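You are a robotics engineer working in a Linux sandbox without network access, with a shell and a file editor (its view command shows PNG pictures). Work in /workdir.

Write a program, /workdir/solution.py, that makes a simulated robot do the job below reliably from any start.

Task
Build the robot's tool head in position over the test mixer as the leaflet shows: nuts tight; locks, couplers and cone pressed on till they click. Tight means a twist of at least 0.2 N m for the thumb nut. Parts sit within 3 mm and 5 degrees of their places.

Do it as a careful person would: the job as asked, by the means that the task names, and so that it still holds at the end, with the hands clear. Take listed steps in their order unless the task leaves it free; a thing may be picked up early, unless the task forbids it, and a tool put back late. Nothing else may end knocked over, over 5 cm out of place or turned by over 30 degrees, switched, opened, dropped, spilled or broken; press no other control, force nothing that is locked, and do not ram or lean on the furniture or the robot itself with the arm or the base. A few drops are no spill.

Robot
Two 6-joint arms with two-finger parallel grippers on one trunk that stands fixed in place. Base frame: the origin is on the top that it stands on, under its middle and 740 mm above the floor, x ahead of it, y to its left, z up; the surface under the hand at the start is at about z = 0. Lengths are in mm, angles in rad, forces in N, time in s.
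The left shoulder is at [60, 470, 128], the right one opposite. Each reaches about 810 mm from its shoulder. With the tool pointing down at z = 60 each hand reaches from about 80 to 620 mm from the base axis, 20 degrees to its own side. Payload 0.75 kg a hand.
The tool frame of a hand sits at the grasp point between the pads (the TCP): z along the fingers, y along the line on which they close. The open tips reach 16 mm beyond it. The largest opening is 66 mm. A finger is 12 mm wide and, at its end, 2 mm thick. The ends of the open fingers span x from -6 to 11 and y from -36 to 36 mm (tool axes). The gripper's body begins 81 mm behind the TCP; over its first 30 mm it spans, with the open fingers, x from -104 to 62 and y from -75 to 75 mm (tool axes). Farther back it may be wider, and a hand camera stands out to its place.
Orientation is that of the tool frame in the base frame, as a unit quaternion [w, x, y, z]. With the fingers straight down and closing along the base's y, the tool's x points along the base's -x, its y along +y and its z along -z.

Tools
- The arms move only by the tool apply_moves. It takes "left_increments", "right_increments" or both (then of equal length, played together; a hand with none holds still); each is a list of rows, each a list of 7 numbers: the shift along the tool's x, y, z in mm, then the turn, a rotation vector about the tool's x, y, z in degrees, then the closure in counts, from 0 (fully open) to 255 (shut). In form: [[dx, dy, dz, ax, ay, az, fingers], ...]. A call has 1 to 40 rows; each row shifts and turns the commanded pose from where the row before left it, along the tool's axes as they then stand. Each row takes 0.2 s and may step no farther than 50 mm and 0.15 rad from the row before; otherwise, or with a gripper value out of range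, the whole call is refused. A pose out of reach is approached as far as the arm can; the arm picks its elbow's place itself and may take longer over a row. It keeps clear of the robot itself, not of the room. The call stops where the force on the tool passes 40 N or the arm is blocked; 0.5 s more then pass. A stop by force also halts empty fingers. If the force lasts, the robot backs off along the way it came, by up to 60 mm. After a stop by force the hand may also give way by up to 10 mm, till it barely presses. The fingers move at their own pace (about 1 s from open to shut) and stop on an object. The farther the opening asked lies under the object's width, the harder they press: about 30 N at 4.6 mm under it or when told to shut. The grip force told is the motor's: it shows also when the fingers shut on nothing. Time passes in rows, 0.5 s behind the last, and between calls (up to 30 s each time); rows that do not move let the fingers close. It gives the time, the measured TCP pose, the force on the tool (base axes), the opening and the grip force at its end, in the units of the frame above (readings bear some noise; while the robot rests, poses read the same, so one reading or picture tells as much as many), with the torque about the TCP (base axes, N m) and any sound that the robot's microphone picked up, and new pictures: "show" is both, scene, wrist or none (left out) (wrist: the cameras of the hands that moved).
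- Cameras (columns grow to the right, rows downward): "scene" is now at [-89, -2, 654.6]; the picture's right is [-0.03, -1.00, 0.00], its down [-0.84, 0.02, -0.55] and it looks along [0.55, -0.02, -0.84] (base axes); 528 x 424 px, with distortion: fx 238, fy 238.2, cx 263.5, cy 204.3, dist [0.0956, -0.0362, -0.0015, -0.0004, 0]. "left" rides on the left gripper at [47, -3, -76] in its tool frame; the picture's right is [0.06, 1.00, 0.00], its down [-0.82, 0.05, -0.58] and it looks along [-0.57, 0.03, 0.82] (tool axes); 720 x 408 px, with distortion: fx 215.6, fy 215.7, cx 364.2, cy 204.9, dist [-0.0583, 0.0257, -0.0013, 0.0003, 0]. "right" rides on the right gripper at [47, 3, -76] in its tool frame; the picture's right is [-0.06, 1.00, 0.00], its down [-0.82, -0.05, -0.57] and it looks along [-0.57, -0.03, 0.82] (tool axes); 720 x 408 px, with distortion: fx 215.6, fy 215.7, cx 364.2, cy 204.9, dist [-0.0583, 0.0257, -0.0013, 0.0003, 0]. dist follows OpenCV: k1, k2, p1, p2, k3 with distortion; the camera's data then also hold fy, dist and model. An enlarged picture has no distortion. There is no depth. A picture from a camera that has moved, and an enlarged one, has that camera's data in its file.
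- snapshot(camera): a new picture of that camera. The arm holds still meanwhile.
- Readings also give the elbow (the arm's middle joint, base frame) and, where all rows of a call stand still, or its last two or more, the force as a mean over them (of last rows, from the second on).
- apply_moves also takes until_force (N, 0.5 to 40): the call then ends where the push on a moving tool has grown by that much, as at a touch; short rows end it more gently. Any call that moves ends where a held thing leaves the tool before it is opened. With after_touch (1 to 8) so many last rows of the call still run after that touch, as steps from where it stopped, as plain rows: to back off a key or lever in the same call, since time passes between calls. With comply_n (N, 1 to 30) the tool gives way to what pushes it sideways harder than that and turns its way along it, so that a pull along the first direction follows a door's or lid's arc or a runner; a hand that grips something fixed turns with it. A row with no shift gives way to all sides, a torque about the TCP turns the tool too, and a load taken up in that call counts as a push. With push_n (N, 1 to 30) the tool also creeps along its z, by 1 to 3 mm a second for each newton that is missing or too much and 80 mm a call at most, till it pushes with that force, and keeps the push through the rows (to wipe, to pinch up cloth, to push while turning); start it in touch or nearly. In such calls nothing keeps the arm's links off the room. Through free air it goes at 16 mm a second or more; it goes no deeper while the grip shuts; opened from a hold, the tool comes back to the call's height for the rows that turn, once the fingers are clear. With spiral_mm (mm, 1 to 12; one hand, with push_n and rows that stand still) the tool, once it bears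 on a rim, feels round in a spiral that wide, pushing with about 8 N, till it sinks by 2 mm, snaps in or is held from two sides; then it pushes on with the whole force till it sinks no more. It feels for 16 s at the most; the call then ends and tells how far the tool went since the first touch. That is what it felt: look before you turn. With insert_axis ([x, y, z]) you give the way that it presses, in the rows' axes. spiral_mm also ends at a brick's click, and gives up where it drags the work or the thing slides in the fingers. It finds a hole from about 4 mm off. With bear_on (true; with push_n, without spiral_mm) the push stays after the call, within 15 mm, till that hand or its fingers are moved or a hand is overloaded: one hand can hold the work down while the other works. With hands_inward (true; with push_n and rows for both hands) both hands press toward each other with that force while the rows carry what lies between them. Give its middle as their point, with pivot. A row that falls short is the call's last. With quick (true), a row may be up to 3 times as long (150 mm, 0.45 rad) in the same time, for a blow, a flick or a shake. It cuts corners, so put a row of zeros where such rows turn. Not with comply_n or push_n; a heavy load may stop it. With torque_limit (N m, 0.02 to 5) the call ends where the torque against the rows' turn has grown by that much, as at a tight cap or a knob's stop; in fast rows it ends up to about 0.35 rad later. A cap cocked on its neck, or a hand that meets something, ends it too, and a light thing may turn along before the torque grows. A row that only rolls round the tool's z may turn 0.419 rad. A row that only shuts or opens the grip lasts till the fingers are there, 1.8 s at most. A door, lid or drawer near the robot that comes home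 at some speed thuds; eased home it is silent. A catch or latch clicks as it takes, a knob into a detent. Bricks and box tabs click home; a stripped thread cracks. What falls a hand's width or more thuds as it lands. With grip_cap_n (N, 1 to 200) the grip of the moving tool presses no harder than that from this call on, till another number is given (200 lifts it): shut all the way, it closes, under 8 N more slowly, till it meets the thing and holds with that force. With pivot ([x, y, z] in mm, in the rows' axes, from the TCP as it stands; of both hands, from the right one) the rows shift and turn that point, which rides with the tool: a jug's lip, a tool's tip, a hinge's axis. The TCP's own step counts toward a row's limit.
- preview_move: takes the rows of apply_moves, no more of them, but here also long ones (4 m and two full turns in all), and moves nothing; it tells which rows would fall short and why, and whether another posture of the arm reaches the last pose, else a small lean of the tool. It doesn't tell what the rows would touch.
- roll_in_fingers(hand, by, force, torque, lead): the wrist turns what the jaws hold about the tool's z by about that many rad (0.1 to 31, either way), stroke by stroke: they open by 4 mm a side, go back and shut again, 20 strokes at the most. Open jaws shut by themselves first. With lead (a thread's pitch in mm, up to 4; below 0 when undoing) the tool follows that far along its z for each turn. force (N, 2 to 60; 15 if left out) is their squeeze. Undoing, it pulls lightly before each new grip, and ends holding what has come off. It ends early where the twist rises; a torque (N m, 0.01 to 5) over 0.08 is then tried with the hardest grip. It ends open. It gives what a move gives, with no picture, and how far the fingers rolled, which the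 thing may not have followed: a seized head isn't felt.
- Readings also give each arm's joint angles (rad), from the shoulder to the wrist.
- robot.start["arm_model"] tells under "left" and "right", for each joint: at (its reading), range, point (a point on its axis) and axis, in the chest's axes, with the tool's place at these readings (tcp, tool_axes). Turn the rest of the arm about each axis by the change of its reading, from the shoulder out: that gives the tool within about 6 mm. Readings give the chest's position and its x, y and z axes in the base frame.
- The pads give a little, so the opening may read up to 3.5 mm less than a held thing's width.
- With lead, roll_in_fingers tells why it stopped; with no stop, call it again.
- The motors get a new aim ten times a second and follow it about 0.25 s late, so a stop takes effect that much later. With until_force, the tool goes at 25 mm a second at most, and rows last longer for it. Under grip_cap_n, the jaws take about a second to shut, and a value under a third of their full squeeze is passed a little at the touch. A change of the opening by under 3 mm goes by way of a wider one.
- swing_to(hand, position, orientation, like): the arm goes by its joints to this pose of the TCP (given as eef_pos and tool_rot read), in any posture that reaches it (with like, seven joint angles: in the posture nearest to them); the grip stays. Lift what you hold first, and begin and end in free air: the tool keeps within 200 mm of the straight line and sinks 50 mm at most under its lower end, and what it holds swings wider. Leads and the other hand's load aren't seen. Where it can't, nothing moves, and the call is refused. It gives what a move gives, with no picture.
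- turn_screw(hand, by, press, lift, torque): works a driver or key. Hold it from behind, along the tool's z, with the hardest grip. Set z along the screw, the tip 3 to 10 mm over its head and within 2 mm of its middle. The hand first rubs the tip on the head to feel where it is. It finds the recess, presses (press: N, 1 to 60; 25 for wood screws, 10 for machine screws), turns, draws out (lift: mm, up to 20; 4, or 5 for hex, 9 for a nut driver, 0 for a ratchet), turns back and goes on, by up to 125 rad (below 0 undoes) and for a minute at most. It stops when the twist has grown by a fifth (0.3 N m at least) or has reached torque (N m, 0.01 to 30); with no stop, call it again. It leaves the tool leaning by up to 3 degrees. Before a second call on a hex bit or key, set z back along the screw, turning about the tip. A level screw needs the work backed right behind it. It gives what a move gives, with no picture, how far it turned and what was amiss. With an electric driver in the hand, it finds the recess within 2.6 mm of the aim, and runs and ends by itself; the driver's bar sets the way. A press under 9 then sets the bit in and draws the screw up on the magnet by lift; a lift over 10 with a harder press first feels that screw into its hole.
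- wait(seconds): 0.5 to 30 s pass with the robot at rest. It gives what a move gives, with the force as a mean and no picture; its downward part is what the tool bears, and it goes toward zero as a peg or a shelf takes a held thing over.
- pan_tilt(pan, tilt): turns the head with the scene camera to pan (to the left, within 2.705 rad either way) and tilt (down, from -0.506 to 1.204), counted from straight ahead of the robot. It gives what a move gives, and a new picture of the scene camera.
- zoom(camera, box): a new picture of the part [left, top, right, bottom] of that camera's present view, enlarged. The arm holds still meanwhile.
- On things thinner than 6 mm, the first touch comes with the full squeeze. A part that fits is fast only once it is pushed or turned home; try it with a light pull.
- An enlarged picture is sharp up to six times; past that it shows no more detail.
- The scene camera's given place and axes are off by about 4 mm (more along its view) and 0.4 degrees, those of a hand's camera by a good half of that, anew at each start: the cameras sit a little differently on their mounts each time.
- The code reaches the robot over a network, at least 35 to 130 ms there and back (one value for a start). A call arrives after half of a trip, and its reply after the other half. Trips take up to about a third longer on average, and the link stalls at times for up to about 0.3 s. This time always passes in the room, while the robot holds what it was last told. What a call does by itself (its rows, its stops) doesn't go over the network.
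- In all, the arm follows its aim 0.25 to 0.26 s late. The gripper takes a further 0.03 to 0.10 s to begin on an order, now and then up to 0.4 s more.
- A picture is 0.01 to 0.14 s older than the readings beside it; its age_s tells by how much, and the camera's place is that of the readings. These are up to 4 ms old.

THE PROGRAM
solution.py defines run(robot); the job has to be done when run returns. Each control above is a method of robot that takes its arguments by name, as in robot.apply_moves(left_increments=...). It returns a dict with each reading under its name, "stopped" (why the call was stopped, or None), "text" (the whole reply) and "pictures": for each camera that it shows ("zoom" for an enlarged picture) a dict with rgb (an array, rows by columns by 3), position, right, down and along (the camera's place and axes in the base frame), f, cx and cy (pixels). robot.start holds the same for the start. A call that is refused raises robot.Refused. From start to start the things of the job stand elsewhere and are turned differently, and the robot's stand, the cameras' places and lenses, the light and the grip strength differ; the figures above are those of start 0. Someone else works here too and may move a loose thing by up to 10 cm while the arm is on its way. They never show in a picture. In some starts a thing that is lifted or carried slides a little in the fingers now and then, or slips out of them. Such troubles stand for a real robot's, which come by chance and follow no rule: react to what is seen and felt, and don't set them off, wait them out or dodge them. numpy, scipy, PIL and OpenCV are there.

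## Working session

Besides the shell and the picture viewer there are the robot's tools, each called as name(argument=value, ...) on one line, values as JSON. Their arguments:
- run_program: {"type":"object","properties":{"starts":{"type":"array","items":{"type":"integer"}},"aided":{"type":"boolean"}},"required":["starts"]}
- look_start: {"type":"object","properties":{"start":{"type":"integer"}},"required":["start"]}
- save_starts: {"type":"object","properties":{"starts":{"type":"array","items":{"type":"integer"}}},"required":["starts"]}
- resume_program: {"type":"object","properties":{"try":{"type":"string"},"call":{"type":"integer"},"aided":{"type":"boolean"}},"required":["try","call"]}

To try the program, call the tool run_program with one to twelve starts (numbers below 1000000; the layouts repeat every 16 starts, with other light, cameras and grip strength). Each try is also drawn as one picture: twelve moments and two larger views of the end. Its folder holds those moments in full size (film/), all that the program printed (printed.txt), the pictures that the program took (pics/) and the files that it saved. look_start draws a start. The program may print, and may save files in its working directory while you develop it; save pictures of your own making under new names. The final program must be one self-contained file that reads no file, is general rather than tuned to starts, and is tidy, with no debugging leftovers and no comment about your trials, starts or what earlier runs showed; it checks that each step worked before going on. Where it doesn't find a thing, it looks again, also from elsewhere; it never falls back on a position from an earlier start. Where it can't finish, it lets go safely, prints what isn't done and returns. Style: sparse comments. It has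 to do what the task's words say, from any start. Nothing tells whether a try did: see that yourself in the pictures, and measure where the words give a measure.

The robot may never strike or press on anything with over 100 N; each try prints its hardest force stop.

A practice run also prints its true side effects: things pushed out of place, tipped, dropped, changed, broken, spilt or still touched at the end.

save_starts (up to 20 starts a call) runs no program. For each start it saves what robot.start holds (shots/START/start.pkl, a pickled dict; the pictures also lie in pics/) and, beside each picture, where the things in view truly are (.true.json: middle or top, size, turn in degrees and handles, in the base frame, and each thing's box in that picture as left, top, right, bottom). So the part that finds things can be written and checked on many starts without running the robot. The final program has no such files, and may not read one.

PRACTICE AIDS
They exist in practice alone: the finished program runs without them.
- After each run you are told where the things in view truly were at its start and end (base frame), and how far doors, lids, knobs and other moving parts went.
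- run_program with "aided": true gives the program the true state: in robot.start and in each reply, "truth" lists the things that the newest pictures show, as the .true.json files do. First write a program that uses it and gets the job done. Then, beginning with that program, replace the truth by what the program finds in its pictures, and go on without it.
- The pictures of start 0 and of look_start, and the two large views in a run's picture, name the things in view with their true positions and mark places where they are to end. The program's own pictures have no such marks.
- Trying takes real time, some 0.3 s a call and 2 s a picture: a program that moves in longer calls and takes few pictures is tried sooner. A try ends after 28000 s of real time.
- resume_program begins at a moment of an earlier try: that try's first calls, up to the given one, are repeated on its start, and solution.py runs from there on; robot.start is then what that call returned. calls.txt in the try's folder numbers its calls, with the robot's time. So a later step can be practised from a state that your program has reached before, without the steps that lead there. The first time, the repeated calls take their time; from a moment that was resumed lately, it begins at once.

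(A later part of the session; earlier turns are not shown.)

```bash
cd /workdir; cat src/e_arm.py
```

```text
from d_survey import *  #dev


# ---------------------------------------------------------------- arms

UPPER_ARM, FOREARM, HAND = 305.9, 300.0, 199.8
JOINT_LOW = np.array([-2.2, -1.7, 0.42, -1.4, 0.3, -2.95])
JOINT_HIGH = np.array([2.2, 1.18, 2.95, 1.4, 2.12, 2.95])
AXES = 2, 1, 1, 2, 1, 2
GIVE = np.array([0, 5, 5, 25, 25, 0]) * 1e-6
WIDEST = 66.0
HANG = np.array([0.5, 0.8, 0.8, 0.5, 0.5, 0.5])
DOWN = np.diag([-1.0, 1.0, -1.0])

# Sections of a finger (z; x from, to; y from, to beyond its tip's inner face) and of the rest of the hand.
FINGER_SECTIONS = (16, -1, 9.5, 0, 2), (-14, -12, 15.5, 3, 15.5), (-50, -31, 28, 4, 27), (-81, -31, 30, 4, 27)
HAND_BLOCKS = ((-22, 33, 75, -105, -81), (42, 62, 10, -100, -77), (-122, -22, 40, -150, -103),
               (-35, 45, 50, -235, -105))


def upright(yaw, lean):
    """The tool's axes when it points down and then leans toward yaw, its camera trailing."""
    return about_z(yaw) @ about_y(-lean) @ DOWN


def loft(a, b, step):
    """Points on the skin of the solid between two sections."""
    a, b = np.array(a, float), np.array(b, float)
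    spans = abs(a[0] - b[0]), max(a[2] - a[1], b[2] - b[1]), max(a[4] - a[3], b[4] - b[3])
    grid = np.stack(np.meshgrid(*(np.linspace(0, 1, int(s / step) + 2) for s in spans)), -1).reshape(-1, 3)
    t, u, v = grid[(grid % 1 == 0).any(1)].T
    z, x0, x1, y0, y1 = (a + np.outer(t, b - a)).T
    return np.c_[x0 + u * (x1 - x0), y0 + v * (y1 - y0), z]


def skin(shape, step=10):
    boxes = [(c - h, c + h) for kind, c, h, _ in shape if kind in ('block', 'rod')]
    return np.vstack([loft((a[2], a[0], b[0], a[1], b[1]), (b[2], a[0], b[0], a[1], b[1]), step) for a, b in boxes])


FINGER_PIECES = [loft(a, b, step) for a, b, step in zip(FINGER_SECTIONS, FINGER_SECTIONS[1:], (4, 7, 9))]
HAND_POINTS = np.vstack([loft((z0, x0, x1, -y, y), (z1, x0, x1, -y, y), 9 if z1 > -100 else 20)
                         for x0, x1, y, z0, z1 in HAND_BLOCKS])


def fingers(opening):
    return [(P + [0, opening / 2, 0]) * [1, s, 1] for s in SIDES for P in FINGER_PIECES]


def finger_edges(opening):
    edges = []
    for s in SIDES:
        front, back = np.array([[9.2, s * opening / 2, 16], [-0.7, s * opening / 2, 16]])
        outer = front + [0, s * 1.63, 0]
        edges += [wire(front, back), wire(outer, outer + [5.68, s * 13.73, -30]),
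                  wire(back, back + [-10.77, s * 2.97, -30])]
    return edges


class Arm:
    """Moves a hand to true poses.

    error holds what lies between the readings and the truth: joint offsets, sag, the base's and the camera's
    seat, and a rest that holds only near the present posture. A joint trails its command by an amount
    between two bounds, depending on which way it last went.
    """

    ERROR = np.r_[[0.03] * 6, 1e-5, 3e-5, 5e-5, 5e-5, 7, 7, 4, 0.003, 0.003, [0.8] * 3, [0.005] * 3,
                  [0.5] * 3, [0.003] * 3]

    def __init__(self, robot, side):
        self.robot, self.side = robot, side
        sign = 1 if side == 'left' else -1
        self.shoulder = np.array([60.0, sign * 470, 128])
        self.rest = pose((270, sign * 560, 290), DOWN)
        self.camera = Camera(robot, side)
        self.error, self.cov = np.zeros(len(self.ERROR)), np.diag(self.ERROR ** 2)
        self.error[6:8] = -1.5e-5, -4e-5
        self.trail = np.array([(-2.5, -8, -13, -2.5, -3, -1.5), (2, 5, 2, 2, 2, 2.5)]) / 1000
        self.q = self.load = self.grip = self.held = self.lost = None
        self.counts, self.calibrated = 0, False
        self.added, self.sounds, self.idle_twists = np.zeros(6), [], [0.06]
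        self.note(robot.start)
        self.command = self.read
        self.mount = inv(self.read) @ Picture(robot.start['pictures'][side]).cam
        self.mount[:3, 3] = 47, -3 * sign, -76
        self.given_mount = self.mount

    def links(self, q):
        """The frames of the six joints, the last one moved out to the TCP."""
        frames, T = [], pose(self.shoulder)
        for angle, axis, length in zip(q, AXES, (0, 0, UPPER_ARM, FOREARM, 0, HAND)):
            T = T @ pose((0, 0, length), spin(np.eye(3)[axis] * angle))
            frames.append(T)
        return frames

    def joints(self, T):
        wrist = T[:3, 3] - HAND * T[:3, 2] - self.shoulder
        bend = np.arccos(np.clip((wrist @ wrist - UPPER_ARM ** 2 - FOREARM ** 2) / (2 * UPPER_ARM * FOREARM), -1, 1))
        turn = np.arctan2(wrist[1], wrist[0])
        dip = np.arctan2(norm(wrist[:2]), wrist[2]) - np.arctan2(FOREARM * np.sin(bend), UPPER_ARM + FOREARM * np.cos(bend))
        M = (spin([0, 0, turn]) @ spin([0, dip + bend, 0])).T @ T[:3, :3]
        return np.array([turn, dip, bend, np.arctan2(M[1, 2], M[0, 2]), np.arccos(np.clip(M[2, 2], -1, 1)),
                         np.arctan2(M[2, 1], -M[2, 0])])

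    def levers(self, q, along):
        """The levers on the joints of a weight on the tool's axis."""
        frames = self.links(q)
        axes = np.array([F[:3, axis] for F, axis in zip(frames, AXES)])
        arms = carry(frames[5], (0, 0, along)) - np.array(frames)[:, :3, 3]
        return axes[:, 0] * arms[:, 1] - axes[:, 1] * arms[:, 0]

    def bent(self, q, error):
        return error[:6] + np.r_[0, error[6:10], 0] * self.levers(q, -90)

    def ends(self, error):
        base = pose(self.shoulder) @ twist(np.r_[error[10:15], 0]) @ pose(-self.shoulder)
        return base, twist(error[15:21] + error[21:])

    def truly(self, error):
        base, tip = self.ends(error)
        return base @ self.links(self.q + self.bent(self.q, error))[5] @ tip

    def readings_for(self, T):
        base, tip = self.ends(self.error)
        q = self.joints(inv(base) @ T @ inv(tip))
        return q - self.bent(q, self.error)

    def slack(self, T):
        """How far the nearest joint would be from its limit."""
        base, tip = self.ends(self.error)
        q = self.joints(inv(base) @ T @ inv(tip))
        if q[2] < 0.05:
            return -1.0
        q = q - self.error[:6]
        return min((q - JOINT_LOW).min(), (JOINT_HIGH - q).min())

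    def overreach(self, T):
        """By how many degrees the tool has to lean outward for its point to be within reach."""
        base, tip = self.ends(self.error)
        wrist = carry(inv(base) @ T @ inv(tip), (0, 0, -HAND)) - self.shoulder
        span = (UPPER_ARM + FOREARM) * np.cos((JOINT_LOW[2] + self.error[2] + 0.07) / 2)
        return max(0.0, norm(wrist) - span) / 2.7

    def within_reach(self, T):
        out = T[:2, 3] - self.shoulder[:2]
        lean = np.radians(min(25, self.overreach(T)))
        return pose(T[:3, 3], spin(np.array([out[1], -out[0], 0]) / norm(out) * lean) @ T[:3, :3])

    def note(self, reply):
        w, x, y, z = reply[self.side + '_tool_rot']
        self.reply, self.opening = reply, reply[self.side + '_gripper_width']
        self.force = np.array(reply[self.side + '_wrist_force'])
        self.sounds += re.findall(r'\w+', ' '.join(re.findall(r'heard:(.*)', reply['text'])))
        self.note_pose(pose(reply[self.side + '_eef_pos'], Rotation.from_quat([x, y, z, w]).as_matrix()))

    def note_pose(self, read):
        self.read, q = read, self.joints(read)
        if self.q is not None:
            keep = np.r_[np.ones(21), np.full(6, 0.97 * np.exp(-norm(q - self.q) / 0.6))]
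            self.error = self.error * keep
            self.cov = self.cov * np.outer(keep, keep) + np.diag((1 - keep ** 2) * self.ERROR ** 2)
        self.q = q
        self.tool = self.truly(self.error)

    @property
    def part(self):
        return self.tool @ self.held

    @property
    def weight(self):
        return self.load.kind.weight if self.load else 0.0

    @property
    def twist(self):
        """The torque with which the last joint turns the tool, its friction included."""
        return float(-self.read[:3, 2] @ self.reply[self.side + '_wrist_torque'])

    def swing(self, T):
        p, (x, y, z, w) = T[:3, 3].round(1), Rotation.from_matrix(T[:3, :3]).as_quat().round(3).tolist()
        self.note(self.robot.swing_to(hand=self.side, position=p.tolist(), orientation=[w, x, y, z]))
        self.command, self.added = pose(p, Rotation.from_quat([x, y, z, w]).as_matrix()), np.zeros(6)

    def restart(self):
        """After a stop the robot counts from the measured pose, and adds the arm's sag by itself."""
        self.command, self.added = self.read, self.bounds(self.q, 0).mean(0)

    def regain(self):
        if self.added.any():
            self.swing(self.links(self.joints(self.command) + self.added)[5])

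    def took(self, reply):
        """Notes a reply, and tells whether the call went as it was asked."""
        self.note(reply)
        stopped, short = reply['stopped'], 'out of reach' in reply['text']
        if stopped or short:
            self.restart()
        DEV.reply(self, reply)  #dev
        if self.load and (self.opening < self.grip.width - 8 or stopped and 'left the' in stopped):
            self.lost, self.load = self.load.kind, None
            raise Trouble(f'the {self.lost.name} slipped from the fingers')
        return not (stopped or short)

    def send(self, commands, **how):
        rows = []
        for T in commands:
            step = twist_of(inv(self.command) @ T)
            shift, turn = step[:3].round(1), np.degrees(step[3:]).round(2)  # the robot's own resolution
            rows.append([*shift.tolist(), *turn.tolist(), self.counts])
            self.command = self.command @ pose(shift, spin(np.radians(turn)))
        return self.took(self.robot.apply_moves(**{self.side + '_increments': rows}, **how))

    def go(self, *goals, step=24.0, touching=False, **how):
        """Goes straight from one pose to the next, and tells whether it got through without a stop."""
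        q, last = self.q, self.tool
        lead, commands, command = self.joints(self.command) + self.added - q, [], self.command
        for goal in map(self.within_reach, goals):
            if self.slack(goal) < -0.08:
                raise Trouble(f'a pose is beyond the {self.side} arm')
            n = int(max(norm(goal[:3, 3] - last[:3, 3]) / step, norm(turn_of(inv(last) @ goal)) / 0.1)) + 1
            for i in range(n):
                ahead = self.readings_for(between(last, goal, (i + 1) / n))
                lead, q = np.clip(lead + 15 * (ahead - q), *self.bounds(ahead, self.weight)), ahead
                aim = self.links(q + lead - self.added)[5]
                gap = twist_of(inv(command) @ aim)
                parts = int(max(norm(gap[:3]) / 48, norm(gap[3:]) / 0.145)) + 1
                commands += [between(command, aim, (k + 1) / parts) for k in range(parts)]
                command = aim
            last = goal
        commands.append(command)
        for i in range(0, len(commands), 40):
            if not self.send(commands[i:i + 40], **how):
                return False
        if not touching:
            self.learn_trail(lead, q + lead - self.q)
        DEV.went(self, goals[-1], lead, q)  #dev
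        return True

    def bounds(self, q, weight):
        reach = UPPER_ARM * np.sin(q[1]) + FOREARM * np.sin(q[1] + q[2])
        return self.trail - np.outer((8.7e-5, 1.7e-5), np.eye(6)[1]) * reach + weight * GIVE * self.levers(q, 15)

    def learn_trail(self, lead, seen):
        low, high = self.bounds(self.q, self.weight)
        share = (lead - low) / (high - low)
        heavy = np.array([0, 1, 1, 0, 0, 0])
        rates = np.where(heavy, 0.35 * np.array([share < 0.1, share > 0.9]), 0.2)
        self.trail = self.trail + rates * np.clip(seen - lead, -0.01, 0.01)
        self.trail[0] = np.minimum(self.trail[0], self.trail[1] - 0.003)

    def move(self, *goals, **how):
        if not self.go(*goals, **how):
            raise Trouble(f'the {self.side} arm was held up: {self.reply["stopped"] or "out of reach"}')

    def miss(self, goal, points):
        """How far points of the tool are from where the goal has them: sideways at most, and upward."""
        off = np.atleast_2d(carry(self.tool, points) - carry(goal, points))
        return norm(off[:, :2], axis=1).max(), off[:, 2].mean()

    def settle(self, goal, points, within, tries=5):
        """Comes down to the pose, till the given points of the tool are that near their places sideways."""
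        for attempt in range(tries + 5):
            aside, high = self.miss(goal, points)
            most = (within * (1 + 0.15 * attempt), 2) if attempt < tries else (within + 2, 3.5)
            if aside < most[0] and abs(high) < most[1]:
                return
            self.move(*([raised(goal, 4)] if high < 3 else []), goal, step=8)
        raise Trouble(f'the {self.side} hand does not get to its place')

    def hanging(self):
        """The joint commands with which the arm neither pushes nor pulls where it is."""
        low, high = self.bounds(self.q, 0)
        return self.q + low + HANG * (high - low) - self.added

    def relax(self):
        goal = self.links(self.hanging())[5]
        self.send([between(self.command, goal, share) for share in (0.4, 0.7, 1)])

    def roll(self, angle, pivot, **how):
        """Turns the tool about a line along its z, and tells whether it got through.

        Shoulder and elbow hang meanwhile, or their friction would pull on what the hand screws down.
        """
        q = self.joints(self.command)
        q[1:3] = self.hanging()[1:3]
        n = int(abs(angle) / 0.14) + 1
        turns = [pose(pivot, spin([0, 0, angle * i / n])) @ pose(-pivot) for i in range(n + 1)]
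        return self.send([self.links(q)[5] @ turn for turn in turns], **how)

    def open_to(self, opening, **how):
        counts = int(round(255 * (1 - np.clip(opening, 0, WIDEST) / WIDEST)))
        if counts != self.counts:
            self.counts = counts
            self.send([self.command], **how)

    def points(self, T, opening, load=None):
        """Points on the hand, on the underside of the forearm and on a load, with the tool at T."""
        elbow, wrist = (F[:3, 3] for F in self.links(self.joints(T))[2:4])
        forearm = np.linspace(elbow, wrist, 20)[:, None] + [(i, j, -35) for i in (-20, 0, 20) for j in (-20, 0, 20)]
        own = np.vstack([*fingers(opening), HAND_POINTS, *([] if load is None else [load])])
        return np.vstack([carry(T, own), forearm.reshape(-1, 3)])

    def picture(self, points=None):
        pic = self.camera.take(None if points is None else carry(inv(self.tool @ self.mount), points))
        self.note_pose(pic.cam @ inv(self.given_mount))
        pic.cam = self.tool @ self.mount
        pic.mask = pic.covered([carry(self.tool, P[P[:, 2] > -62]) for P in fingers(self.opening)], 0.012 * pic.f)
        return pic

    def find_fingers(self, opening):
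        """Measures where the camera sits from where it sees the fingertips."""
        self.open_to(opening)
        edges = finger_edges(self.opening)
        pic = self.camera.take(carry(inv(self.mount), [(5, s * (self.opening / 2 + 18), 10) for s in SIDES]))
        pic.cam = self.mount
        fit = Fit(pic, [(edges, np.eye(4))], [], np.eye(4), spread(3, 0), search=7)
        DEV.fit('fingers', pic, fit, [(edges, np.eye(4))], [])  #dev
        if fit.score > 0.6:
            self.mount = inv(fit.move) @ self.mount
        return fit.score > 0.6

    def observe(self, pic, things, others, loose=None, least=0.45, trusted=0.0):
        """Lays things on a picture of this hand's camera, and corrects the arm's model and a loose thing by it.

        A fit that scores less than trusted is tried again without regard to the model.
        """
        frame, placed, cov = pose(things[0].middle), [t.placed for t in things], self.cov
        pic.cam = self.tool @ self.mount

        def seeming(error):
            return inv(frame) @ self.tool @ inv(self.truly(error)) @ frame

        A = np.array([twist_of(seeming(self.error + d)) / d.sum() for d in np.diag(self.ERROR / 100)]).T
        own = loose.cov if loose else np.zeros((6, 6))
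        prior = A @ cov @ A.T + own
        sd, size = np.sqrt(np.diag(prior)), things[0].kind.radius
        guesses = [np.eye(6)[5] * sd[5] * k for k in ((0, -1.3, 1.3) if sd[5] * size > 3 else (0,))]
        fit = Fit(pic, placed, others, frame, prior, search=3 + 3 * sd[:3].max(),
                  reach=np.clip(1.5 * sd[3:].max() * size, 1.5, 8), guesses=guesses)
        if fit.score < trusted:
            guesses = [fit.x + (0, 0, 0, a, b, 0) for a, b in ((0, 0), (0.05, 0), (-0.05, 0), (0, 0.05), (0, -0.05))]
            free = Fit(pic, placed, others, frame, spread(25, 5), search=10, reach=4, guesses=guesses)
            if free.score > max(0.6, fit.score + 0.05) and free.count > 150:
                for doubt in 0.001 * 3.0 ** np.arange(7):
                    if free.x @ inv(prior + free.cov) @ free.x > 12:
                        cov = self.cov + doubt * np.diag(self.ERROR ** 2)
                        prior = A @ cov @ A.T + own
                fit = Fit(pic, placed, others, frame, prior, reach=0.5, guesses=[free.x])
        DEV.fit(things[0].kind.name, pic, fit, placed, others)  #dev
        if fit.score < least or fit.x @ inv(prior) @ fit.x > 80:
            return False
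        gain, own_gain = cov @ A.T @ inv(prior), own @ inv(prior)
        error, shift = self.error, np.zeros(6)
        for _ in range(3):
            rest = twist_of(twist(fit.x) @ inv(seeming(error) @ twist(shift)))
            error, shift = error + gain @ rest, shift + own_gain @ rest
        self.error, self.cov = error, cov - gain @ (prior - fit.cov) @ gain.T
        self.tool = self.truly(error)
        pic.cam = self.tool @ self.mount
        if loose:
            loose.T = frame @ twist(shift) @ inv(frame) @ loose.T
            loose.cov = own - 0.8 * own_gain @ (prior - fit.cov) @ own_gain.T
        return True
```

```bash
cd /workdir; cat src/g_table.py src/h_hands.py
```

```text
from f_plan import *  #dev


# ---------------------------------------------------------------- the table

WANTED = (FINGER, FINGER, SENSOR, SENSOR, COUPLER, COUPLER, PLATE, BODY, BAR, VIAL, CONE, LOCK, LOCK, NUT, NUT,
          SLEEVE, SLEEVE)
TABLE_LOW, TABLE_HIGH = np.array([0, -720]), np.array([700, 720])


def on_table(p, far=620):
    return 20 < p[0] < far and abs(p[1]) < 660 and norm([p[0] - 60, abs(p[1]) - 470]) > 108 and norm(p[:2]) > 60


class Table:
    """What stands where. The dock, as it is first seen, anchors all other places."""

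    def __init__(self, robot):
        self.robot, self.head = robot, Camera(robot, 'scene')
        self.dock = self.tray = self.overview = self.strangers = self.backdrop = None
        self.loose, self.built, self.seen, self.fallen = [], [], [], set()
        self.gazes = cycle([(0.0, 1.0), (0.08, 1.05), (-0.08, 0.95)])

    @property
    def surveyed(self):
        return self.strangers is not None

    @property
    def assembly(self):
        return [self.dock, *self.built]

    @property
    def things(self):
        return [t for t in (self.dock, self.tray, *self.built, *self.loose) if t]

    def missing(self):
        kinds = list(WANTED)
        for thing in self.loose + self.built:
            kinds.remove(thing.kind)
        return kinds

    def room(self, *without):
        return Room(self.strangers, [P for t in self.things if t not in without for P in t.solids])

    def around(self, p):
        return [t for t in self.things if norm(t.T[:2, 3] - p[:2]) < 150 + t.kind.radius]

    def others(self, *without):
        return [t.placed for t in self.around(without[0].T[:3, 3]) if t not in without]

    def add_missing(self, pictures, low, high):
        """Looks in the pictures for upright parts whose places are not known, and gives the view from above."""
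        top = TopView(pictures, np.maximum(low, TABLE_LOW), np.minimum(high, TABLE_HIGH))
        tray = self.tray.T[:2, 3]
        over_tray = TopView(pictures, tray - 180, tray + 180)
        for kind in [kind for kind in self.missing() if kind not in self.fallen]:
            T = None
            if kind.sunk:
                T = over_tray.find(kind, self.things, lambda p: norm(p[:2] - tray) < 110, TRAY_TOP - kind.sunk)
            if T is None:
                T = top.find(kind, self.things, on_table)
            if T is not None:
                self.loose.append(Thing(kind, T))
                DEV.say('found', kind.name, T[:3, 3], yaw_of(T))  #dev
        return top

    def survey(self):
        """Finds the things with the head's camera; the arms have to be out of its view."""
        pan, tilt = next(self.gazes)
        self.robot.pan_tilt(pan=pan, tilt=tilt)
        whole = self.head.take()
        tiles = [carry(inv(whole.cam), cube((270, y, 0), np.array([190, 120, 0]))) for y in (-380, 380, 0)]
        pictures = [whole, *(self.head.take(tile) for tile in tiles)]
        if not self.tray:
            top = TopView(pictures, TABLE_LOW, TABLE_HIGH)
            self.dock = self.dock or self.fixture(top, DOCK)
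            self.tray = self.fixture(top, TRAY)
        before, self.loose = self.loose, [t for t in self.loose if t.T[2, 3] > TRAY_TOP]
        self.add_missing(pictures, TABLE_LOW, TABLE_HIGH)
        for old in [t for t in before if t not in self.loose]:
            same = [t for t in self.loose if t.kind is old.kind and norm(t.T[:3, 3] - old.T[:3, 3]) < 7]
            if same:
                self.loose.remove(same[0])
            if same or old.kind in self.missing():
                self.loose.append(old)
        self.overview, self.seen = TopView(pictures, ROOM_LOW, ROOM_HIGH), []
        self.map_strangers()
        if self.backdrop is None:
            _, labels, stats, _ = cv2.connectedComponentsWithStats(np.uint8(self.strangers[1] > 0))
            self.backdrop = self.strangers[1] * (stats[labels, 4] > 20000)

    def map_strangers(self):
        self.seen += [Thing(t.kind, t.T) for t in self.things]
        unknown = self.overview.strangers(self.seen)
        self.strangers = [cv2.dilate(unknown, np.ones((2 * margin + 1,) * 2)) for margin in MARGINS]

    def fixture(self, top, kind):
        T = top.find(kind, self.things, on_table)
        if T is None:
            raise Trouble(f'the {kind.name} is not to be seen')
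        DEV.say('found', kind.name, T[:3, 3], yaw_of(T))  #dev
        return Thing(kind, T)

    @staticmethod
    def spots(room, kind, arms, rest=np.eye(4)):
        """Free places to set a part down, those first that the arms reach best."""
        foot = skin(kind.shape)
        yaws = range(0, 360, 45) if abs(rest[2, 2]) < 0.9 or kind.ways == 1 else range(0, 180, 45) if kind.ways else (0,)
        places = [pose((x, y, 0), about_z(yaw)) @ rest for x in range(110, 440, 25) for y in range(-400, 401, 25) for yaw in yaws]
        free = [T for T in places if not room.under(TRAVEL, carry(T, foot)).any()]
        return sorted(free, key=lambda T: max(abs(norm(T[:2, 3] - arm.shoulder[:2]) - 330) for arm in arms)
                      + max(0, 165 - norm(T[:2, 3])))

    def spot_for(self, arm):
        """A free place for the part in this hand."""
        kind, room = arm.load.kind, self.room()
        for rest in kind.rests:
            for spot in self.spots(room, kind, [arm], rest):
                put = hold(arm, room, kind, spot, arm.grip._replace(T=inv(arm.held)), 40, 0)
                if put.cost < 5:
                    return put.at
        raise Trouble(f'there is no room for the {kind.name}')

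    def plan(self, arms, thing, seat, banned):
        """The cheapest way to carry an upright thing to its seat, or else to a free spot from where it gets there."""
        kind, room = thing.kind, self.room(thing)

        def holds(T, choices, rise=40, leaning=0.2):
            return [hold(arm, room, kind, T, grip, rise, leaning, banned) for arm, grip in choices]

        choices = firsts = list(product(arms, grips(kind)))
        picks = holds(thing.T, choices, max(40, thing.caught + 6))
        puts = holds(seat, choices, kind.entry + 4, 200 if kind.fastens == 'thread' else 0.8)
        best = best_carry(picks, puts)
        DEV.log('  plan', kind.name, 'picks', np.array([h.cost for h in picks]), 'puts', np.array([h.cost for h in puts]))  #dev
        if kind is BAR and cheapest(picks).cost > 8:
            more = sorted(holds(thing.T, product(arms, peg_grips())), key=lambda h: h.cost)[:8]
            picks, firsts = picks + more, choices + [(h.arm, h.grip) for h in more]
        first, second = cheapest(picks), cheapest(puts)
        least = first.cost + second.cost + 3
        if best.cost > least + 1:
            for spot in self.spots(room, kind, [first.arm, second.arm])[:40]:
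                stops = holds(spot, firsts)
                leg = best_carry(picks, stops)
                best = cheapest([best, leg._replace(cost=leg.cost + best_carry(stops, puts).cost + 3)])
                if best.cost < least + 1:
                    break
        return best

    def plan_turn(self, arms, thing, banned):
        """The cheapest way to stand a fallen thing up, or else to lay it where that can be done."""
        kind, room = thing.kind, self.room(thing)

        def picks_at(T):
            picks = [hold(arm, room, kind, T, grip, 40, 0.05, banned) for arm, grip in product(arms, side_grips(kind, T))]
            return [h for h in picks if h.cost < np.inf]

        def carry_to(spot, picks):
            return best_carry(picks, [hold(h.arm, room, kind, spot, h.grip, 40, 0.05, banned) for h in picks])

        picks = picks_at(thing.T)
        if not picks:
            return NO_WAY
        arm = cheapest(picks).arm
        stands = [T for one in arms for T in self.spots(room, kind, [one])[:24:4]]
        best = cheapest(carry_to(T, picks) for T in stands)
        lies = [T for rest in kind.rests if abs(rest[2, 2]) < 0.2 for T in self.spots(room, kind, [arm], rest)[:200:3]]
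        for spot in lies:
            if best.cost < 9:
                break
            leg = carry_to(spot, picks)
            if leg.cost + 4 < best.cost and (seconds := picks_at(leg.end)):
                rest_of_way = cheapest(carry_to(T, seconds) for T in stands[::3])
                best = cheapest([best, leg._replace(cost=leg.cost + rest_of_way.cost + 3)])
        return best

    def plan_push(self, arms, thing, banned):
        """The cheapest way to push a fallen thing into the open with the shut fingertips; start and end are the tool's."""
        room, P, best = self.room(thing), carry(thing.T, skin(thing.kind.shape, 4)), NO_WAY
        floor = np.clip(P[:, 2].min(), 0, ground(thing.middle, self.others(thing)))
        for yaw in yaw_of(self.dock.T) + np.arange(0, 360, 45):
            frame = pose((*thing.middle[:2], floor), about_z(yaw))
            track = np.outer(np.arange(0, 200, 10), frame[:3, 0])
            rubs = np.array([(room.under(0, P + shift) > P[:, 2] + 1).mean() for shift in track])
            far = next((k for k in range(2, len(track)) if not room.under(0 if floor else TRAVEL, P + track[k]).any()), 0)
            if not far or rubs[:far].max() > rubs[0] + 0.08:
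                continue
            Q = carry(inv(frame), P)
            for arm, side, lean, aside in product(arms, SIDES, range(-30, 41, 5), (0, -5, 5)):
                back = Q[abs(Q[:, 1] - aside) < 12, 0].min() - 10
                start = tips_at(frame @ pose((back, aside, 0), upright(90 * side, lean)) @ pose(-TIP), floor + 3)
                end = pose(track[far] - (back + 5) * frame[:3, 0]) @ start
                cost = pose_cost(arm, start, 0.1, banned) + posture_cost(arm, end) + abs(aside) / 3 + far / 4
                for share in 0, 1, 0.2, 0.4, 0.6, 0.8:
                    if cost < best.cost:
                        cost += room_cost(arm, room, between(start, end, share), 0, None, 40) / (1 if share == 0 else 5)
                best = cheapest([best, Carry(cost, arm, None, start, end)])
        return best
from g_table import *  #dev


# ---------------------------------------------------------------- looking and handling

class Hands:
    def __init__(self, robot):
        self.robot, self.table, self.strayed = robot, Table(robot), set()
        self.arms = [Arm(robot, 'right'), Arm(robot, 'left')]

    def heard(self, sound):
        return sum(arm.sounds.count(sound) for arm in self.arms)

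    def park(self, arm):
        if norm(arm.tool[:3, 3] - arm.rest[:3, 3]) > 40:
            self.travel(arm, arm.rest)

    def travel(self, arm, goal):
        if goal is not arm.rest:
            self.park(self.arms[arm is self.arms[0]])
        arm.regain()
        arm.move(*route(arm, self.table.room(), goal), step=30)

    def viewpoint(self, arm, point, swing=0):
        """A pose from which the hand's camera overlooks the point."""
        toward = point[:2] - arm.shoulder[:2]
        yaw = np.degrees(np.arctan2(toward[1], toward[0])) + swing
        room = self.table.room()
        for back in (30, 70, 110, 150, 190, 230):
            T = pose((*point[:2], max(190, point[2] + 90)), about_z(yaw)) @ pose((-back, 0, 0), DOWN)
            T = raised(T, room.lift(arm.points(T, WIDEST)))
            if arm.slack(T) > 0.15 and norm(T[:2, 3] - arm.shoulder[:2]) > 190:
                return T
        return None

    def overlook(self, point):
        """Takes the nearer hand to where it sees the point."""
        arm = self.arms[int(point[1] > 0)]
        goal = self.viewpoint(arm, point)
        if goal is None:
            return None
        self.travel(arm, goal)
        arm.open_to(WIDEST)
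        return arm

    def calibrate(self, arm):
        """Learns how the arm truly stands, from views of the large things."""
        table = self.table
        if not any(arm.find_fingers(opening) for opening in (40, 55, 25)):
            raise Trouble(f"the {arm.side} hand's camera does not make out the fingers")
        arm.open_to(WIDEST)
        large = [t for t in table.things if t.kind.radius > 60 and t is not table.dock and t.kind is not BAR]
        near = min(large, key=lambda t: norm(t.T[:3, 3] - arm.shoulder))
        seen = 0
        for mark, swing in (near, 0), (table.dock, 0), (table.dock, 45), (table.dock, -45), (near, -60), (near, 60):
            goal = self.viewpoint(arm, mark.middle, swing)
            if goal is not None:
                self.travel(arm, goal)
                pic = arm.picture(cube(mark.middle, np.array([1, 1, 0]) * (mark.kind.radius + (0 if seen else 60))))
                seen += arm.observe(pic, [mark], table.others(mark), None if mark is table.dock else mark,
                                    trusted=mark.kind.radius > 100)
        if seen < 3:
            raise Trouble(f"the {arm.side} hand's camera does not make out the things")
        arm.calibrated = True

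    def examine(self, kind, point):
        """Looks at a place from several sides, and notes a part of the kind that is there, however it lies."""
        table, arm, pictures = self.table, self.arms[int(point[1] > 0)], []
        for swing in (-50, 0, 50, 95, 130, -95, -130):
            if len(pictures) < 3 and (goal := self.viewpoint(arm, point, swing)) is not None:
                self.travel(arm, goal)
                arm.open_to(WIDEST)
                pictures.append(arm.picture(cube(point, kind.size + 30)))
        table.loose = [t for t in table.loose if t.kind is not kind or norm(t.middle - point) > 1]
        T = Inspection(kind, point, pictures, table.around(point)).lie() if pictures else None
        DEV.say('examined', kind.name, point, *(() if T is None else (float(tilt_of(T)), T[:3, 3], T[:3, 2])))  #dev
        if T is not None and all(norm(t.middle - Thing(kind, T).middle) > 10 for t in table.things if t.kind is kind):
            table.loose.append(Thing(kind, T))
            table.map_strangers()

    def search(self):
        """Looks with the hands' cameras for parts that the head's camera does not find, or that may have fallen."""
        table, examined = self.table, []

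        def follow_up(top, any_paint=False):
            for kind in table.fallen.intersection(table.missing()):
                for p in top.blots(kind, table.things, table.backdrop, lambda p: on_table(p, 660), any_paint):
                    if kind in table.missing() and all(k is not kind or norm(p - q) > 25 for k, q in examined):
                        examined.append((kind, p))
                        self.examine(kind, p)

        follow_up(table.overview)
        behind_dock = carry(table.dock.T, [(90, -100, 0), (90, 100, 0)])
        for point in *behind_dock, *(np.array([x, y, 0.0]) for y in (-250, -500, 250, 500, 0) for x in (420, 200)):
            if table.missing() and (arm := self.overlook(point)):
                follow_up(table.add_missing([arm.picture()], point[:2] - 220, point[:2] + 220))
                table.map_strangers()
        table.fallen.update(table.missing())
        follow_up(table.overview, any_paint=True)

    def sight(self, arm, thing, margin):
        pic = arm.picture(cube(thing.middle, np.ptp(np.vstack(thing.solids), axis=0) / 2 + [margin, margin, 0]))
        if not arm.observe(pic, [thing], self.table.others(thing), thing):
            self.table.loose.remove(thing)
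            self.table.fallen.update(self.strayed & {thing.kind})
            self.strayed.add(thing.kind)
            raise Trouble(f'the {thing.kind.name} is not where it was')

    def sight_load(self, arm, pic):
        """Corrects where the part sits in the fingers."""
        load, frame = [(arm.load.kind.shape, arm.part)], arm.tool @ pose(PAD)
        others = [t.placed for t in self.table.assembly]
        snug = Fit(pic, load, others, frame, spread((0.6, 0.4, 0.4), (0.4, 0.7, 0.5)), search=2)
        slid = Fit(pic, load, others, frame, spread((3, 0.4, 4), (0.4, 8, 0.5)), search=10, reach=3)
        fit = slid if slid.score > snug.score + max(0.2, 18 / (slid.count + 1)) and slid.count > 40 else snug
        DEV.log('  slid', slid.score, slid.x * [1, 1, 1, 57.3, 57.3, 57.3], 'snug', snug.score)  #dev
        DEV.fit('held ' + arm.load.kind.name, pic, fit, load, others)  #dev
        if np.abs(fit.x * [1, 1, 1, 57.3, 57.3, 57.3]).max() > 1.5: DEV.say('SLID', fit.score, fit.x * [1, 1, 1, 57.3, 57.3, 57.3])  #dev
        if fit.score > 0.4:
            arm.held = inv(arm.tool) @ fit.move @ arm.part

    def close_look(self, arm):
        kind = arm.load.kind
        pic = arm.picture(np.vstack([carry(arm.part, kind.corners), cube(carry(arm.part, (0, 0, -15)), 35)]))
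        self.sight_load(arm, pic)
        return pic

    def sight_assembly(self, arm, pic, extra):
        things = self.table.assembly
        return arm.observe(pic, things, [*self.table.others(*things), *extra], least=0.35, trusted=0.6)

    def pick(self, thing, way):
        arm, kind, over = way.arm, thing.kind, way.grip.over
        place = inv(thing.T) @ way.start @ way.grip.T
        self.travel(arm, above(arm, thing.T @ place, over + 50))
        arm.grip = way.grip
        arm.open_to(opening_for(way.grip))
        self.sight(arm, thing, 40)
        arm.move(above(arm, thing.T @ place, over + 7), step=15)
        self.sight(arm, thing, 12)
        arm.settle(above(arm, thing.T @ place, over + 7), PAD, 1.5)
        arm.move(thing.T @ place, step=6)
        arm.settle(thing.T @ place, PAD, 1.2, tries=2)
        arm.open_to(0)
        DEV.say('gripped', kind.name, arm.opening)  #dev
        self.table.loose.remove(thing)
        if not -5 < arm.opening - way.grip.width < 2:
            self.let_go(arm)
            raise Trouble(f'the fingers did not close well on the {kind.name}')
        off = twist_of(pose(-PAD) @ inv(arm.tool) @ thing.T @ place @ pose(PAD)) * [1, 0, 1, 0, 1, 0]
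        arm.load, arm.held = thing, pose(PAD) @ twist(off) @ pose(-PAD) @ inv(way.grip.T)
        DEV.log('  off', off * [1, 1, 1, 57.3, 57.3, 57.3])  #dev
        arm.move(above(arm, arm.tool, thing.caught + 6), step=5)
        arm.move(above(arm, arm.tool, 45), step=12)

    @staticmethod
    def let_go(arm):
        arm.relax()
        arm.load = None
        arm.open_to(opening_for(arm.grip))
        arm.go(above(arm, arm.tool, arm.grip.over + 12), step=8)

    def set_down(self, arm, spot):
        self.travel(arm, raised(spot, 16) @ inv(arm.held))
        self.close_look(arm)
        arm.settle(raised(spot, 8) @ inv(arm.held), PAD, 3, tries=1)
        arm.go(raised(spot, -2) @ inv(arm.held), step=4, touching=True)
        self.table.loose.append(Thing(arm.load.kind, pose((*(arm.part - spot)[:2, 3], 0)) @ spot))
        self.let_go(arm)

    def reach_for(self, thing, choices):
        """The arm that best gets at a part with one of these grips, and its pose there."""
        room = self.table.room(thing)
        best = cheapest(hold(arm, room, thing.kind, thing.T, grip, 10, 1) for arm, grip in product(self.arms, choices))
        if best.cost == np.inf:
            raise Trouble(f'no hand gets at the {thing.kind.name}')
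        return best.arm, best.at @ best.grip.T

    def push(self, thing, arm, start, shift, opening):
        """Pushes a thing along with the fingertips, from a pose beside it."""
        place = inv(thing.T) @ start
        self.travel(arm, raised(start, 50))
        arm.open_to(30)
        self.sight(arm, thing, 40)
        arm.open_to(opening)
        arm.settle(thing.T @ place, TIP, 2, tries=2)
        arm.go(pose(shift) @ thing.T @ place, step=4, touching=True, until_force=25)
        arm.go(raised(arm.tool, 60), step=10)
        self.table.loose.remove(thing)
        self.table.fallen.add(thing.kind)

    def tip_over(self, thing):
        """Pushes a long part that lies on its side over onto its foot."""
        kind, T = thing.kind, thing.T
        toward = -T[:2, 2] if abs(T[2, 2]) < 0.9 else T[:2, 0]
        frame = pose(T[:3, 3], about_z(np.degrees(np.arctan2(toward[1], toward[0]))))
        P = carry(inv(frame) @ T, kind.corners)
        level = P[:, 2].max() - 9
        start = P[P[:, 2] > level, 0].min() - 18, 0, level
        arm, goal = self.reach_for(thing, [Grip(inv(T) @ frame @ pose(start, upright(yaw, lean)) @ pose(-TIP), 9, 0)
                                           for yaw in (0, 180) for lean in (0, 15, -15)])
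        self.push(thing, arm, goal, (24 + 0.6 * kind.face[0]) * frame[:3, 0], 20)
```

```bash
cd /workdir; cat src/i_mount.py src/j_job.py
```

```text
from h_hands import *  #dev


# ---------------------------------------------------------------- mounting

STROKE, TIGHT, PROOF = 1.4, 0.21, 0.1


def pair(x, y, z):
    return [(x, s * y, z) for s in SIDES]


def height(arm, seat):
    return arm.part[2, 3] - seat[2, 3]


class Fitter(Hands):
    tried_seat = None

    def mount(self, arm, seat):
        """Puts the held part on its seat."""
        kind, clicks = arm.load.kind, self.heard('snap')
        for _ in range(5):
            self.line_up(arm, seat)
            if self.insert(arm, seat):
                break
            self.withdraw(arm, seat)
        else:
            raise Trouble(f'the {kind.name} does not go in')
        if kind.fastens == 'click':
            self.press(arm, seat @ inv(arm.held), clicks)
        self.let_go(arm)
        thing, self.tried_seat = self.inspect(arm, kind, seat), None
        if thing not in self.table.built:
            raise Trouble(f'the {kind.name} did not stay on its seat')
        thing.fast |= self.heard('snap') > clicks and kind.fastens == 'click'

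    def line_up(self, arm, seat):
        """Brings the held part to just over its mate."""
        kind = arm.load.kind
        hover = raised(seat, kind.entry + 20) @ inv(arm.held)
        asides = [(45, 90), (45, -90)] if kind.face[0] > 45 else [(0, 0)]
        views = [pose(hover[:3, :2] @ aside * [1, 1, 0]) @ hover for aside in asides]
        seen = False
        for view in sorted(views, key=lambda T: norm(T[:3, 3] - arm.tool[:3, 3])):
            if arm.overreach(view) < 15:
                self.travel(arm, view)
                pic = arm.picture(None if kind.ways else cube(seat[:3, 3], 70))
                self.sight_load(arm, pic)
                seen |= self.sight_assembly(arm, pic, [(kind.shape, arm.part)])
        if not seen:
            raise Trouble('the dock is not to be seen')
        if arm.slack(seat @ inv(arm.held)) < 0 or self.table.room().blocks(arm.points(seat @ inv(arm.held), kind.width)):
            raise Trouble(f'the {kind.name} has slid too far in the fingers')
        if len(asides) > 1:
            self.travel(arm, raised(seat, kind.entry + 20) @ inv(arm.held))
        self.tried_seat = kind, seat
        arm.move(raised(seat, kind.entry + 6) @ inv(arm.held), step=8)
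        pic = self.close_look(arm)
        if len(asides) == 1:
            self.sight_assembly(arm, pic, [(kind.shape, arm.part)])
        feet = pair(0, 0.4 * kind.face[1] if kind.radius > 40 else 0, 0)
        arm.settle(raised(seat, kind.entry + 4) @ inv(arm.held), carry(arm.held, feet), 0.6)

    def insert(self, arm, seat):
        """Lowers the held part to where it rests, and tells whether it got there."""
        kind = arm.load.kind
        rest, clicks = THREAD if kind.fastens == 'thread' else 0, self.heard('snap')
        near = rest + (4 if kind.fastens == 'click' else 3)
        for force in (10, 14, 17):
            self.lower(arm, seat, rest - 3)
            DEV.say('lowered', kind.name, arm.part[:3, 3] - seat[:3, 3])  #dev
            if height(arm, seat) > near and self.heard('snap') == clicks:
                down = arm.read[:3, :3].T @ (0, 0, -1)
                arm.send([arm.command] * 2, push_n=force, spiral_mm=3, insert_axis=down.tolist())
                arm.restart()
                arm.regain()
                DEV.say('felt', kind.name, arm.part[:3, 3] - seat[:3, 3])  #dev
            self.close_look(arm)
            DEV.say('stands', arm.part[:3, 3] - seat[:3, 3], float(tilt_of(arm.part)))  #dev
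            if height(arm, seat) < near + 0.5 or self.heard('snap') > clicks:
                return True
            if height(arm, seat) > kind.entry - 2.5:
                break
        return False

    @staticmethod
    def lower(arm, seat, end):
        """Lowers the held part in short stages, till it is at that height over its seat or is held up."""
        aim = before = height(arm, seat)
        while True:
            now = height(arm, seat)
            if now < aim + 5 and aim > end:
                aim = max(end, aim - 9)
            elif now < aim + 5 or now > before - 1.5:
                return
            before = now
            if not arm.go(raised(seat, aim) @ inv(arm.held), step=3, touching=True):
                return

    @staticmethod
    def withdraw(arm, seat):
        arm.go(raised(arm.tool, max(4, arm.load.kind.entry + 8 - height(arm, seat))), step=4, touching=True)

    def press(self, arm, goal, clicks):
        """Presses harder and harder on toward the goal, till something clicks."""
        for depth in range(4, 28, 3):
            if self.heard('snap') > clicks or arm.force[2] > 26 or not arm.go(raised(goal, -depth), step=2, touching=True):
                break
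        DEV.say('pressed', self.heard('snap') - clicks, depth, arm.force)  #dev

    def rise_of(self, arm, kind, seat, least=0.5):
        """Where a part stands on or over its seat, or None."""
        pic = arm.picture(cube(carry(seat, (0, 0, kind.height / 2)), max(45, kind.radius + 10) + np.array([0, 0, kind.entry / 2])))
        if not self.sight_assembly(arm, pic, [(kind.shape, seat)]):
            raise Trouble('the dock is not to be seen')
        others = [t.placed for t in self.table.assembly if norm(t.T[:3, 3] - seat[:3, 3]) > 1]
        best = None
        for rise in np.arange(0, kind.entry + 6, 5):
            T = raised(seat, rise)
            fit = Fit(pic, [(kind.shape, T)], others, T, spread((0.8, 0.8, 3), (1.5, 1.5, 1)), search=4)
            if fit.score > (best[0].score + 0.08 if best else least):
                best = fit, T
        if best: DEV.fit('check ' + kind.name, pic, best[0], [(kind.shape, best[1])], others)  #dev
        if best: DEV.say('checked', kind.name, best[0].score, (best[0].move @ best[1])[:3, 3] - seat[:3, 3])  #dev
        return best and best[0].move @ best[1]

    def inspect(self, arm, kind, seat, least=0.5):
        """Notes a part that is on its seat as built, and one that is caught above it as loose."""
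        T = self.rise_of(arm, kind, seat, least)
        if T is None:
            self.table.fallen.add(kind)
            return None
        rise = T[2, 3] - seat[2, 3]
        if rise < 3.2 + (THREAD if kind.fastens else 0):
            self.table.built.append(thing := Thing(kind, seat))
        else:
            self.table.loose.append(thing := Thing(kind, T))
            thing.caught, thing.cov = max(0, kind.entry - rise), spread(1, 1)
        return thing

    def push_home(self, thing):
        """Presses on a part with the fingertips."""
        arm, goal = self.reach_for(thing, pokes(thing.kind))
        clicks = self.heard('snap')
        self.travel(arm, raised(goal, 30))
        self.sight_assembly(arm, arm.picture(cube(thing.middle, 70)), [])
        arm.open_to(0)
        arm.settle(raised(goal, 8), PAD, 1.0)
        self.press(arm, goal, clicks)
        arm.go(raised(goal, 30), step=8)
        arm.open_to(40)
        return self.heard('snap') > clicks

    def screw(self, nut):
        """Runs a nut down and tightens it, in short strokes; tells whether it is tight on its seat."""
        arm, _ = self.reach_for(nut, [Grip(pose((0, 0, 22), DOWN), NUT.width, 0)])
        out = nut.T[:2, 3] - arm.shoulder[:2]
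        axes = upright(np.degrees(np.arctan2(out[1], out[0])), 0)
        over = pose(nut.T[:3, 3] + (0, 0, 40), axes)
        if norm(arm.tool[:3, 3] - over[:3, 3]) > 30:
            self.travel(arm, raised(over, 8))
        arm.open_to(opening_for(NUT))
        place = self.sight_nut(arm, nut, over)
        DEV.truth(arm, nut)  #dev
        nut.borne = 0.0
        for _ in range(45):
            centre = pose((*place[:2], nut.T[2, 3] + 21.5 + nut.thread / 2), axes)
            if (tight := self.stroke(arm, nut, centre)) is not None:
                break
        DEV.truth(arm, nut)  #dev
        rise = self.sight_nut(arm, nut, over)[2] - nut.T[2, 3]
        nut.thread = np.clip(nut.thread, rise - 2.5, max(0, rise - 1))
        return bool(tight) and -2.2 < rise < 2.5

    def sight_nut(self, arm, nut, over):
        arm.move(raised(arm.tool, max(0, over[2, 3] - arm.tool[2, 3])), over, step=8)
        T = self.rise_of(arm, NUT, nut.T)
        if T is None:
            self.table.built.remove(nut)
            raise Trouble('a nut is not on its stud')
        return T[:3, 3]

    @staticmethod
    def stroke(arm, nut, centre):
        """One turn of the wrist with the nut in the fingers.

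        Gives True once the nut bears the twist, False if it binds too early, and None while it goes on turning.
        """
        pivot = PAD * [1.3, 0, 0]
        arm.settle(centre @ pose(R=spin([0, 0, -STROKE / 2])) @ pose(-pivot), pivot + pair(0, 10, 0), 1.0, tries=3)
        arm.open_to(0)
        held, first, going = carry(arm.tool, pivot), arm.q[5], True
        while going and nut.borne < PROOF and (rest := first + STROKE - arm.q[5]) > 0.1:
            before, free = arm.q[5], 2 * np.pi * nut.thread - 1
            if free > 0.2:
                going = arm.roll(min(rest, free), pivot, torque_limit=0.2)
                arm.idle_twists.append(arm.twist)
            else:
                going = arm.roll(0.06 if nut.borne else 0.12, pivot)
                nut.borne += np.clip(arm.twist - np.median(arm.idle_twists) - TIGHT, 0, 0.8 * PROOF)
            nut.thread -= (arm.q[5] - before) / (2 * np.pi)
            going &= abs(arm.opening - NUT.width) < 3 and norm(carry(arm.tool, pivot) - held) < 4
            DEV.say('twist', arm.opening, float(nut.thread), float(arm.q[5]), arm.twist, carry(arm.tool, pivot) - centre[:3, 3])  #dev
        arm.open_to(opening_for(NUT))
        if not going or nut.borne >= PROOF:
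            return bool(going)
        arm.roll(first - arm.q[5], pivot)
        return None
from i_mount import *  #dev


# ---------------------------------------------------------------- the job

# The leaflet's steps: the part, what it goes on, and its seats on that.
STEPS = [
    (VIAL, DOCK, [(0, 0, CUP_FLOOR)]),
    (PLATE, DOCK, [(0, 0, POST_TOP)]),
    (FINGER, PLATE, pair(0, SLOTS, -36)),
    (LOCK, DOCK, pair(0, PINS, POST_TOP + 10)),
    (BODY, PLATE, [(0, 0, 10)]),
    (SENSOR, BODY, pair(*SENSOR_PORTS, 20.4)),
    (COUPLER, BODY, pair(*AIR_PORTS, 26.5)),
    (SLEEVE, PLATE, pair(0, STUDS, 44)),
    (BAR, PLATE, [(0, 0, 64)]),
    (NUT, PLATE, pair(0, STUDS, 72)),
    (CONE, BAR, [(0, 0, 8)]),
]
ATTEMPTS = 7


class Job(Fitter):
    def __init__(self, robot):
        super().__init__(robot)
        self.banned, self.pops = [], 0

    def prepare(self):
        if not self.table.surveyed:
            for arm in self.arms:
                arm.swing(arm.rest)
            self.table.survey()
        for arm in self.arms:
            if not arm.calibrated:
                self.calibrate(arm)
        self.search()

    def seats(self, parent, places):
        """The seats of a step that are still empty."""
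        base = next(t for t in self.table.assembly if t.kind is parent)
        seats = [pose(carry(base.T, p), self.table.dock.T[:3, :3]) for p in places]
        return [T for T in seats if all(norm(t.T[:3, 3] - T[:3, 3]) > 4 for t in self.table.built)]

    def make_room(self, thing):
        """Takes the nearest loose part away from a thing that no hand gets at."""
        table, own = self.table, cKDTree(carry(thing.T, skin(thing.kind.shape))[:, :2])
        gaps = {t: own.query(carry(t.T, skin(t.kind.shape))[:, :2])[0].min()
                for t in table.loose if t is not thing and not t.kind.sunk and not t.toppled}
        for other in sorted((t for t in gaps if gaps[t] < 60), key=gaps.get):
            spots = table.spots(table.room(), other.kind, self.arms)
            for spot in [T for T in spots if own.query(T[:2, 3])[0] > 90 + other.kind.radius][:1]:
                way = table.plan(self.arms, other, spot, self.banned)
                if way.cost < np.inf:
                    DEV.say('make room', other.kind.name, way.end[:3, 3])  #dev
                    return self.shift(other, way)
        raise Trouble(f'no hand gets at the {thing.kind.name}')

    def shift(self, thing, way):
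        """Carries a thing to its seat or to a spot; a way that fails is avoided from then on."""
        self.banned.append(way.start @ way.grip.T)
        self.pick(thing, way)
        self.banned[-1] = way.end @ way.grip.T
        if way.end[2, 3] > 0 and tilt_of(way.end) < 40:
            self.mount(way.arm, way.end)
        else:
            self.set_down(way.arm, way.end)
        self.banned.pop()

    def stand_up(self, thing):
        """Turns a fallen part toward upright, or pushes it to where that can be done, and looks how it then lies."""
        table = self.table
        if (way := table.plan_turn(self.arms, thing, self.banned)).cost < np.inf:
            DEV.say('turn', thing.kind.name, way.arm.side, way.cost, float(way.grip.width), way.end[:3, 3], float(tilt_of(way.end)), 'leans', *(float(180 - tilt_of(T @ way.grip.T)) for T in (way.start, way.end)))  #dev
            self.shift(thing, way)
            return self.examine(thing.kind, table.loose[-1].middle)
        if thing.kind.face[1] > WIDEST:
            self.tip_over(thing)
        elif (way := table.plan_push(self.arms, thing, self.banned)).cost < np.inf:
            DEV.say('turn by push', thing.kind.name, way.arm.side, way.cost, carry(way.start, TIP), carry(way.end, TIP), float(180 - tilt_of(way.start)))  #dev
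            self.banned.append(way.start)
            self.push(thing, way.arm, way.start, (way.end - way.start)[:3, 3], 0)
        else:
            return self.make_room(thing)
        self.recover()

    def advance(self, kind, seats):
        """Takes one part of the kind to its seat, or nearer to it."""
        things = [t for t in self.table.loose if t.kind is kind]
        if not things:
            raise Trouble(f'no {kind.name} is to be seen')
        standing, fallen = [t for t in things if not t.toppled], [t for t in things if t.toppled]
        ways = [[self.table.plan(self.arms, t, seat, self.banned) for seat in seats] for t in standing]
        order = min(permutations(range(len(seats)), len(standing)),
                    key=lambda order: sum(min(row[k].cost, 99) for row, k in zip(ways, order)))
        options = [(t, row[k]) for t, row, k in zip(standing, ways, order)]
        thing, way = min(options, key=lambda option: option[1].cost, default=(None, NO_WAY))
        if way.cost < np.inf:
            DEV.say('carry', kind.name, way.arm.side, way.cost, thing.T[:3, 3], way.end[:3, 3], 'lean', float(180 - tilt_of(way.grip.T)))  #dev
            self.shift(thing, way)
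        elif fallen:
            self.stand_up(fallen[0])
        else:
            self.make_room(thing)

    def fasten(self):
        """Tightens or presses on what is not fast yet, and presses on again what may have come off."""
        for thing in self.table.built:
            if not thing.fast:
                thing.fast = self.screw(thing) if thing.kind.fastens == 'thread' else self.push_home(thing)
                if not thing.fast:
                    raise Trouble(f'the {thing.kind.name} is not fast')
        off = self.heard('pop') - self.pops
        for thing in self.table.built:
            if off > 0 and thing.kind.fastens == 'click':
                off -= self.push_home(thing)
        self.pops = self.heard('pop')

    def clear_hand(self, arm):
        """Puts down what the hand holds, and takes it to its resting place."""
        if arm.load:
            if self.tried_seat and norm(arm.part[:2, 3] - self.tried_seat[1][:2, 3]) < 12:
                self.withdraw(arm, self.tried_seat[1])
            self.set_down(arm, self.table.spot_for(arm))
        if norm(arm.tool[:3, 3] - arm.rest[:3, 3]) > 40:
            arm.go(above(arm, arm.tool, np.clip(130 - arm.tool[2, 3], 20, 80)), step=10)
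            self.park(arm)

    def recover(self):
        if not self.table.surveyed:
            return
        for arm in self.arms:
            self.clear_hand(arm)
            self.table.fallen.add(arm.lost)
        self.table.survey()
        if self.tried_seat and self.tried_seat[0] in self.table.missing():
            kind, seat = self.tried_seat
            if arm := self.overlook(carry(seat, (0, 0, kind.height))):
                self.inspect(arm, kind, seat, least=0.66)
        self.tried_seat = None
        if all(arm.calibrated for arm in self.arms):
            self.search()

    def do_step(self, kind, parent, places):
        self.fasten()
        for _ in range(10):
            if not (seats := self.seats(parent, places)):
                return
            self.advance(kind, seats)
            self.fasten()
        raise Trouble(f'the {kind.name} does not get to its seat')

    def persist(self, action, *args):
        """Tries an action again and again, each time with empty hands and after a new look."""
        for attempt in range(ATTEMPTS):
            try:
                if attempt:
                    self.recover()
                return action(*args)
            except (Trouble, self.robot.Refused) as trouble:
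                DEV.say('TROUBLE', trouble)  #dev
                if attempt == ATTEMPTS - 1:
                    raise

    def build(self):
        first = DEV.load(self, DEV.resume, globals()) if DEV.resume else None  #dev
        if first is not None: self.prepare = lambda: None  #dev
        self.persist(self.prepare)
        for step in STEPS:
            if STEPS.index(step) < (first or 0): continue  #dev
            DEV.save(self, STEPS.index(step))  #dev
            if STEPS.index(step) >= DEV.stop: break  #dev
            self.persist(self.do_step, *step)

    def leave(self):
        for arm in self.arms * 2:
            with suppress(Trouble, self.robot.Refused):
                self.clear_hand(arm)

    def undone(self):
        done = [t.kind for t in self.table.built if t.fast]
        return [f'{len(places) - done.count(kind)} {kind.name}' for kind, _, places in STEPS
                if done.count(kind) < len(places)]


def run(robot):
    robot = DEV.start(robot, globals())  #dev
    job = Job(robot)
    try:
        job.build()
    except (Trouble, robot.Refused) as trouble:
        print(f'Stopped because {trouble}. Not mounted or not fast:', ', '.join(job.undone()) or 'nothing')
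    job.leave()
```

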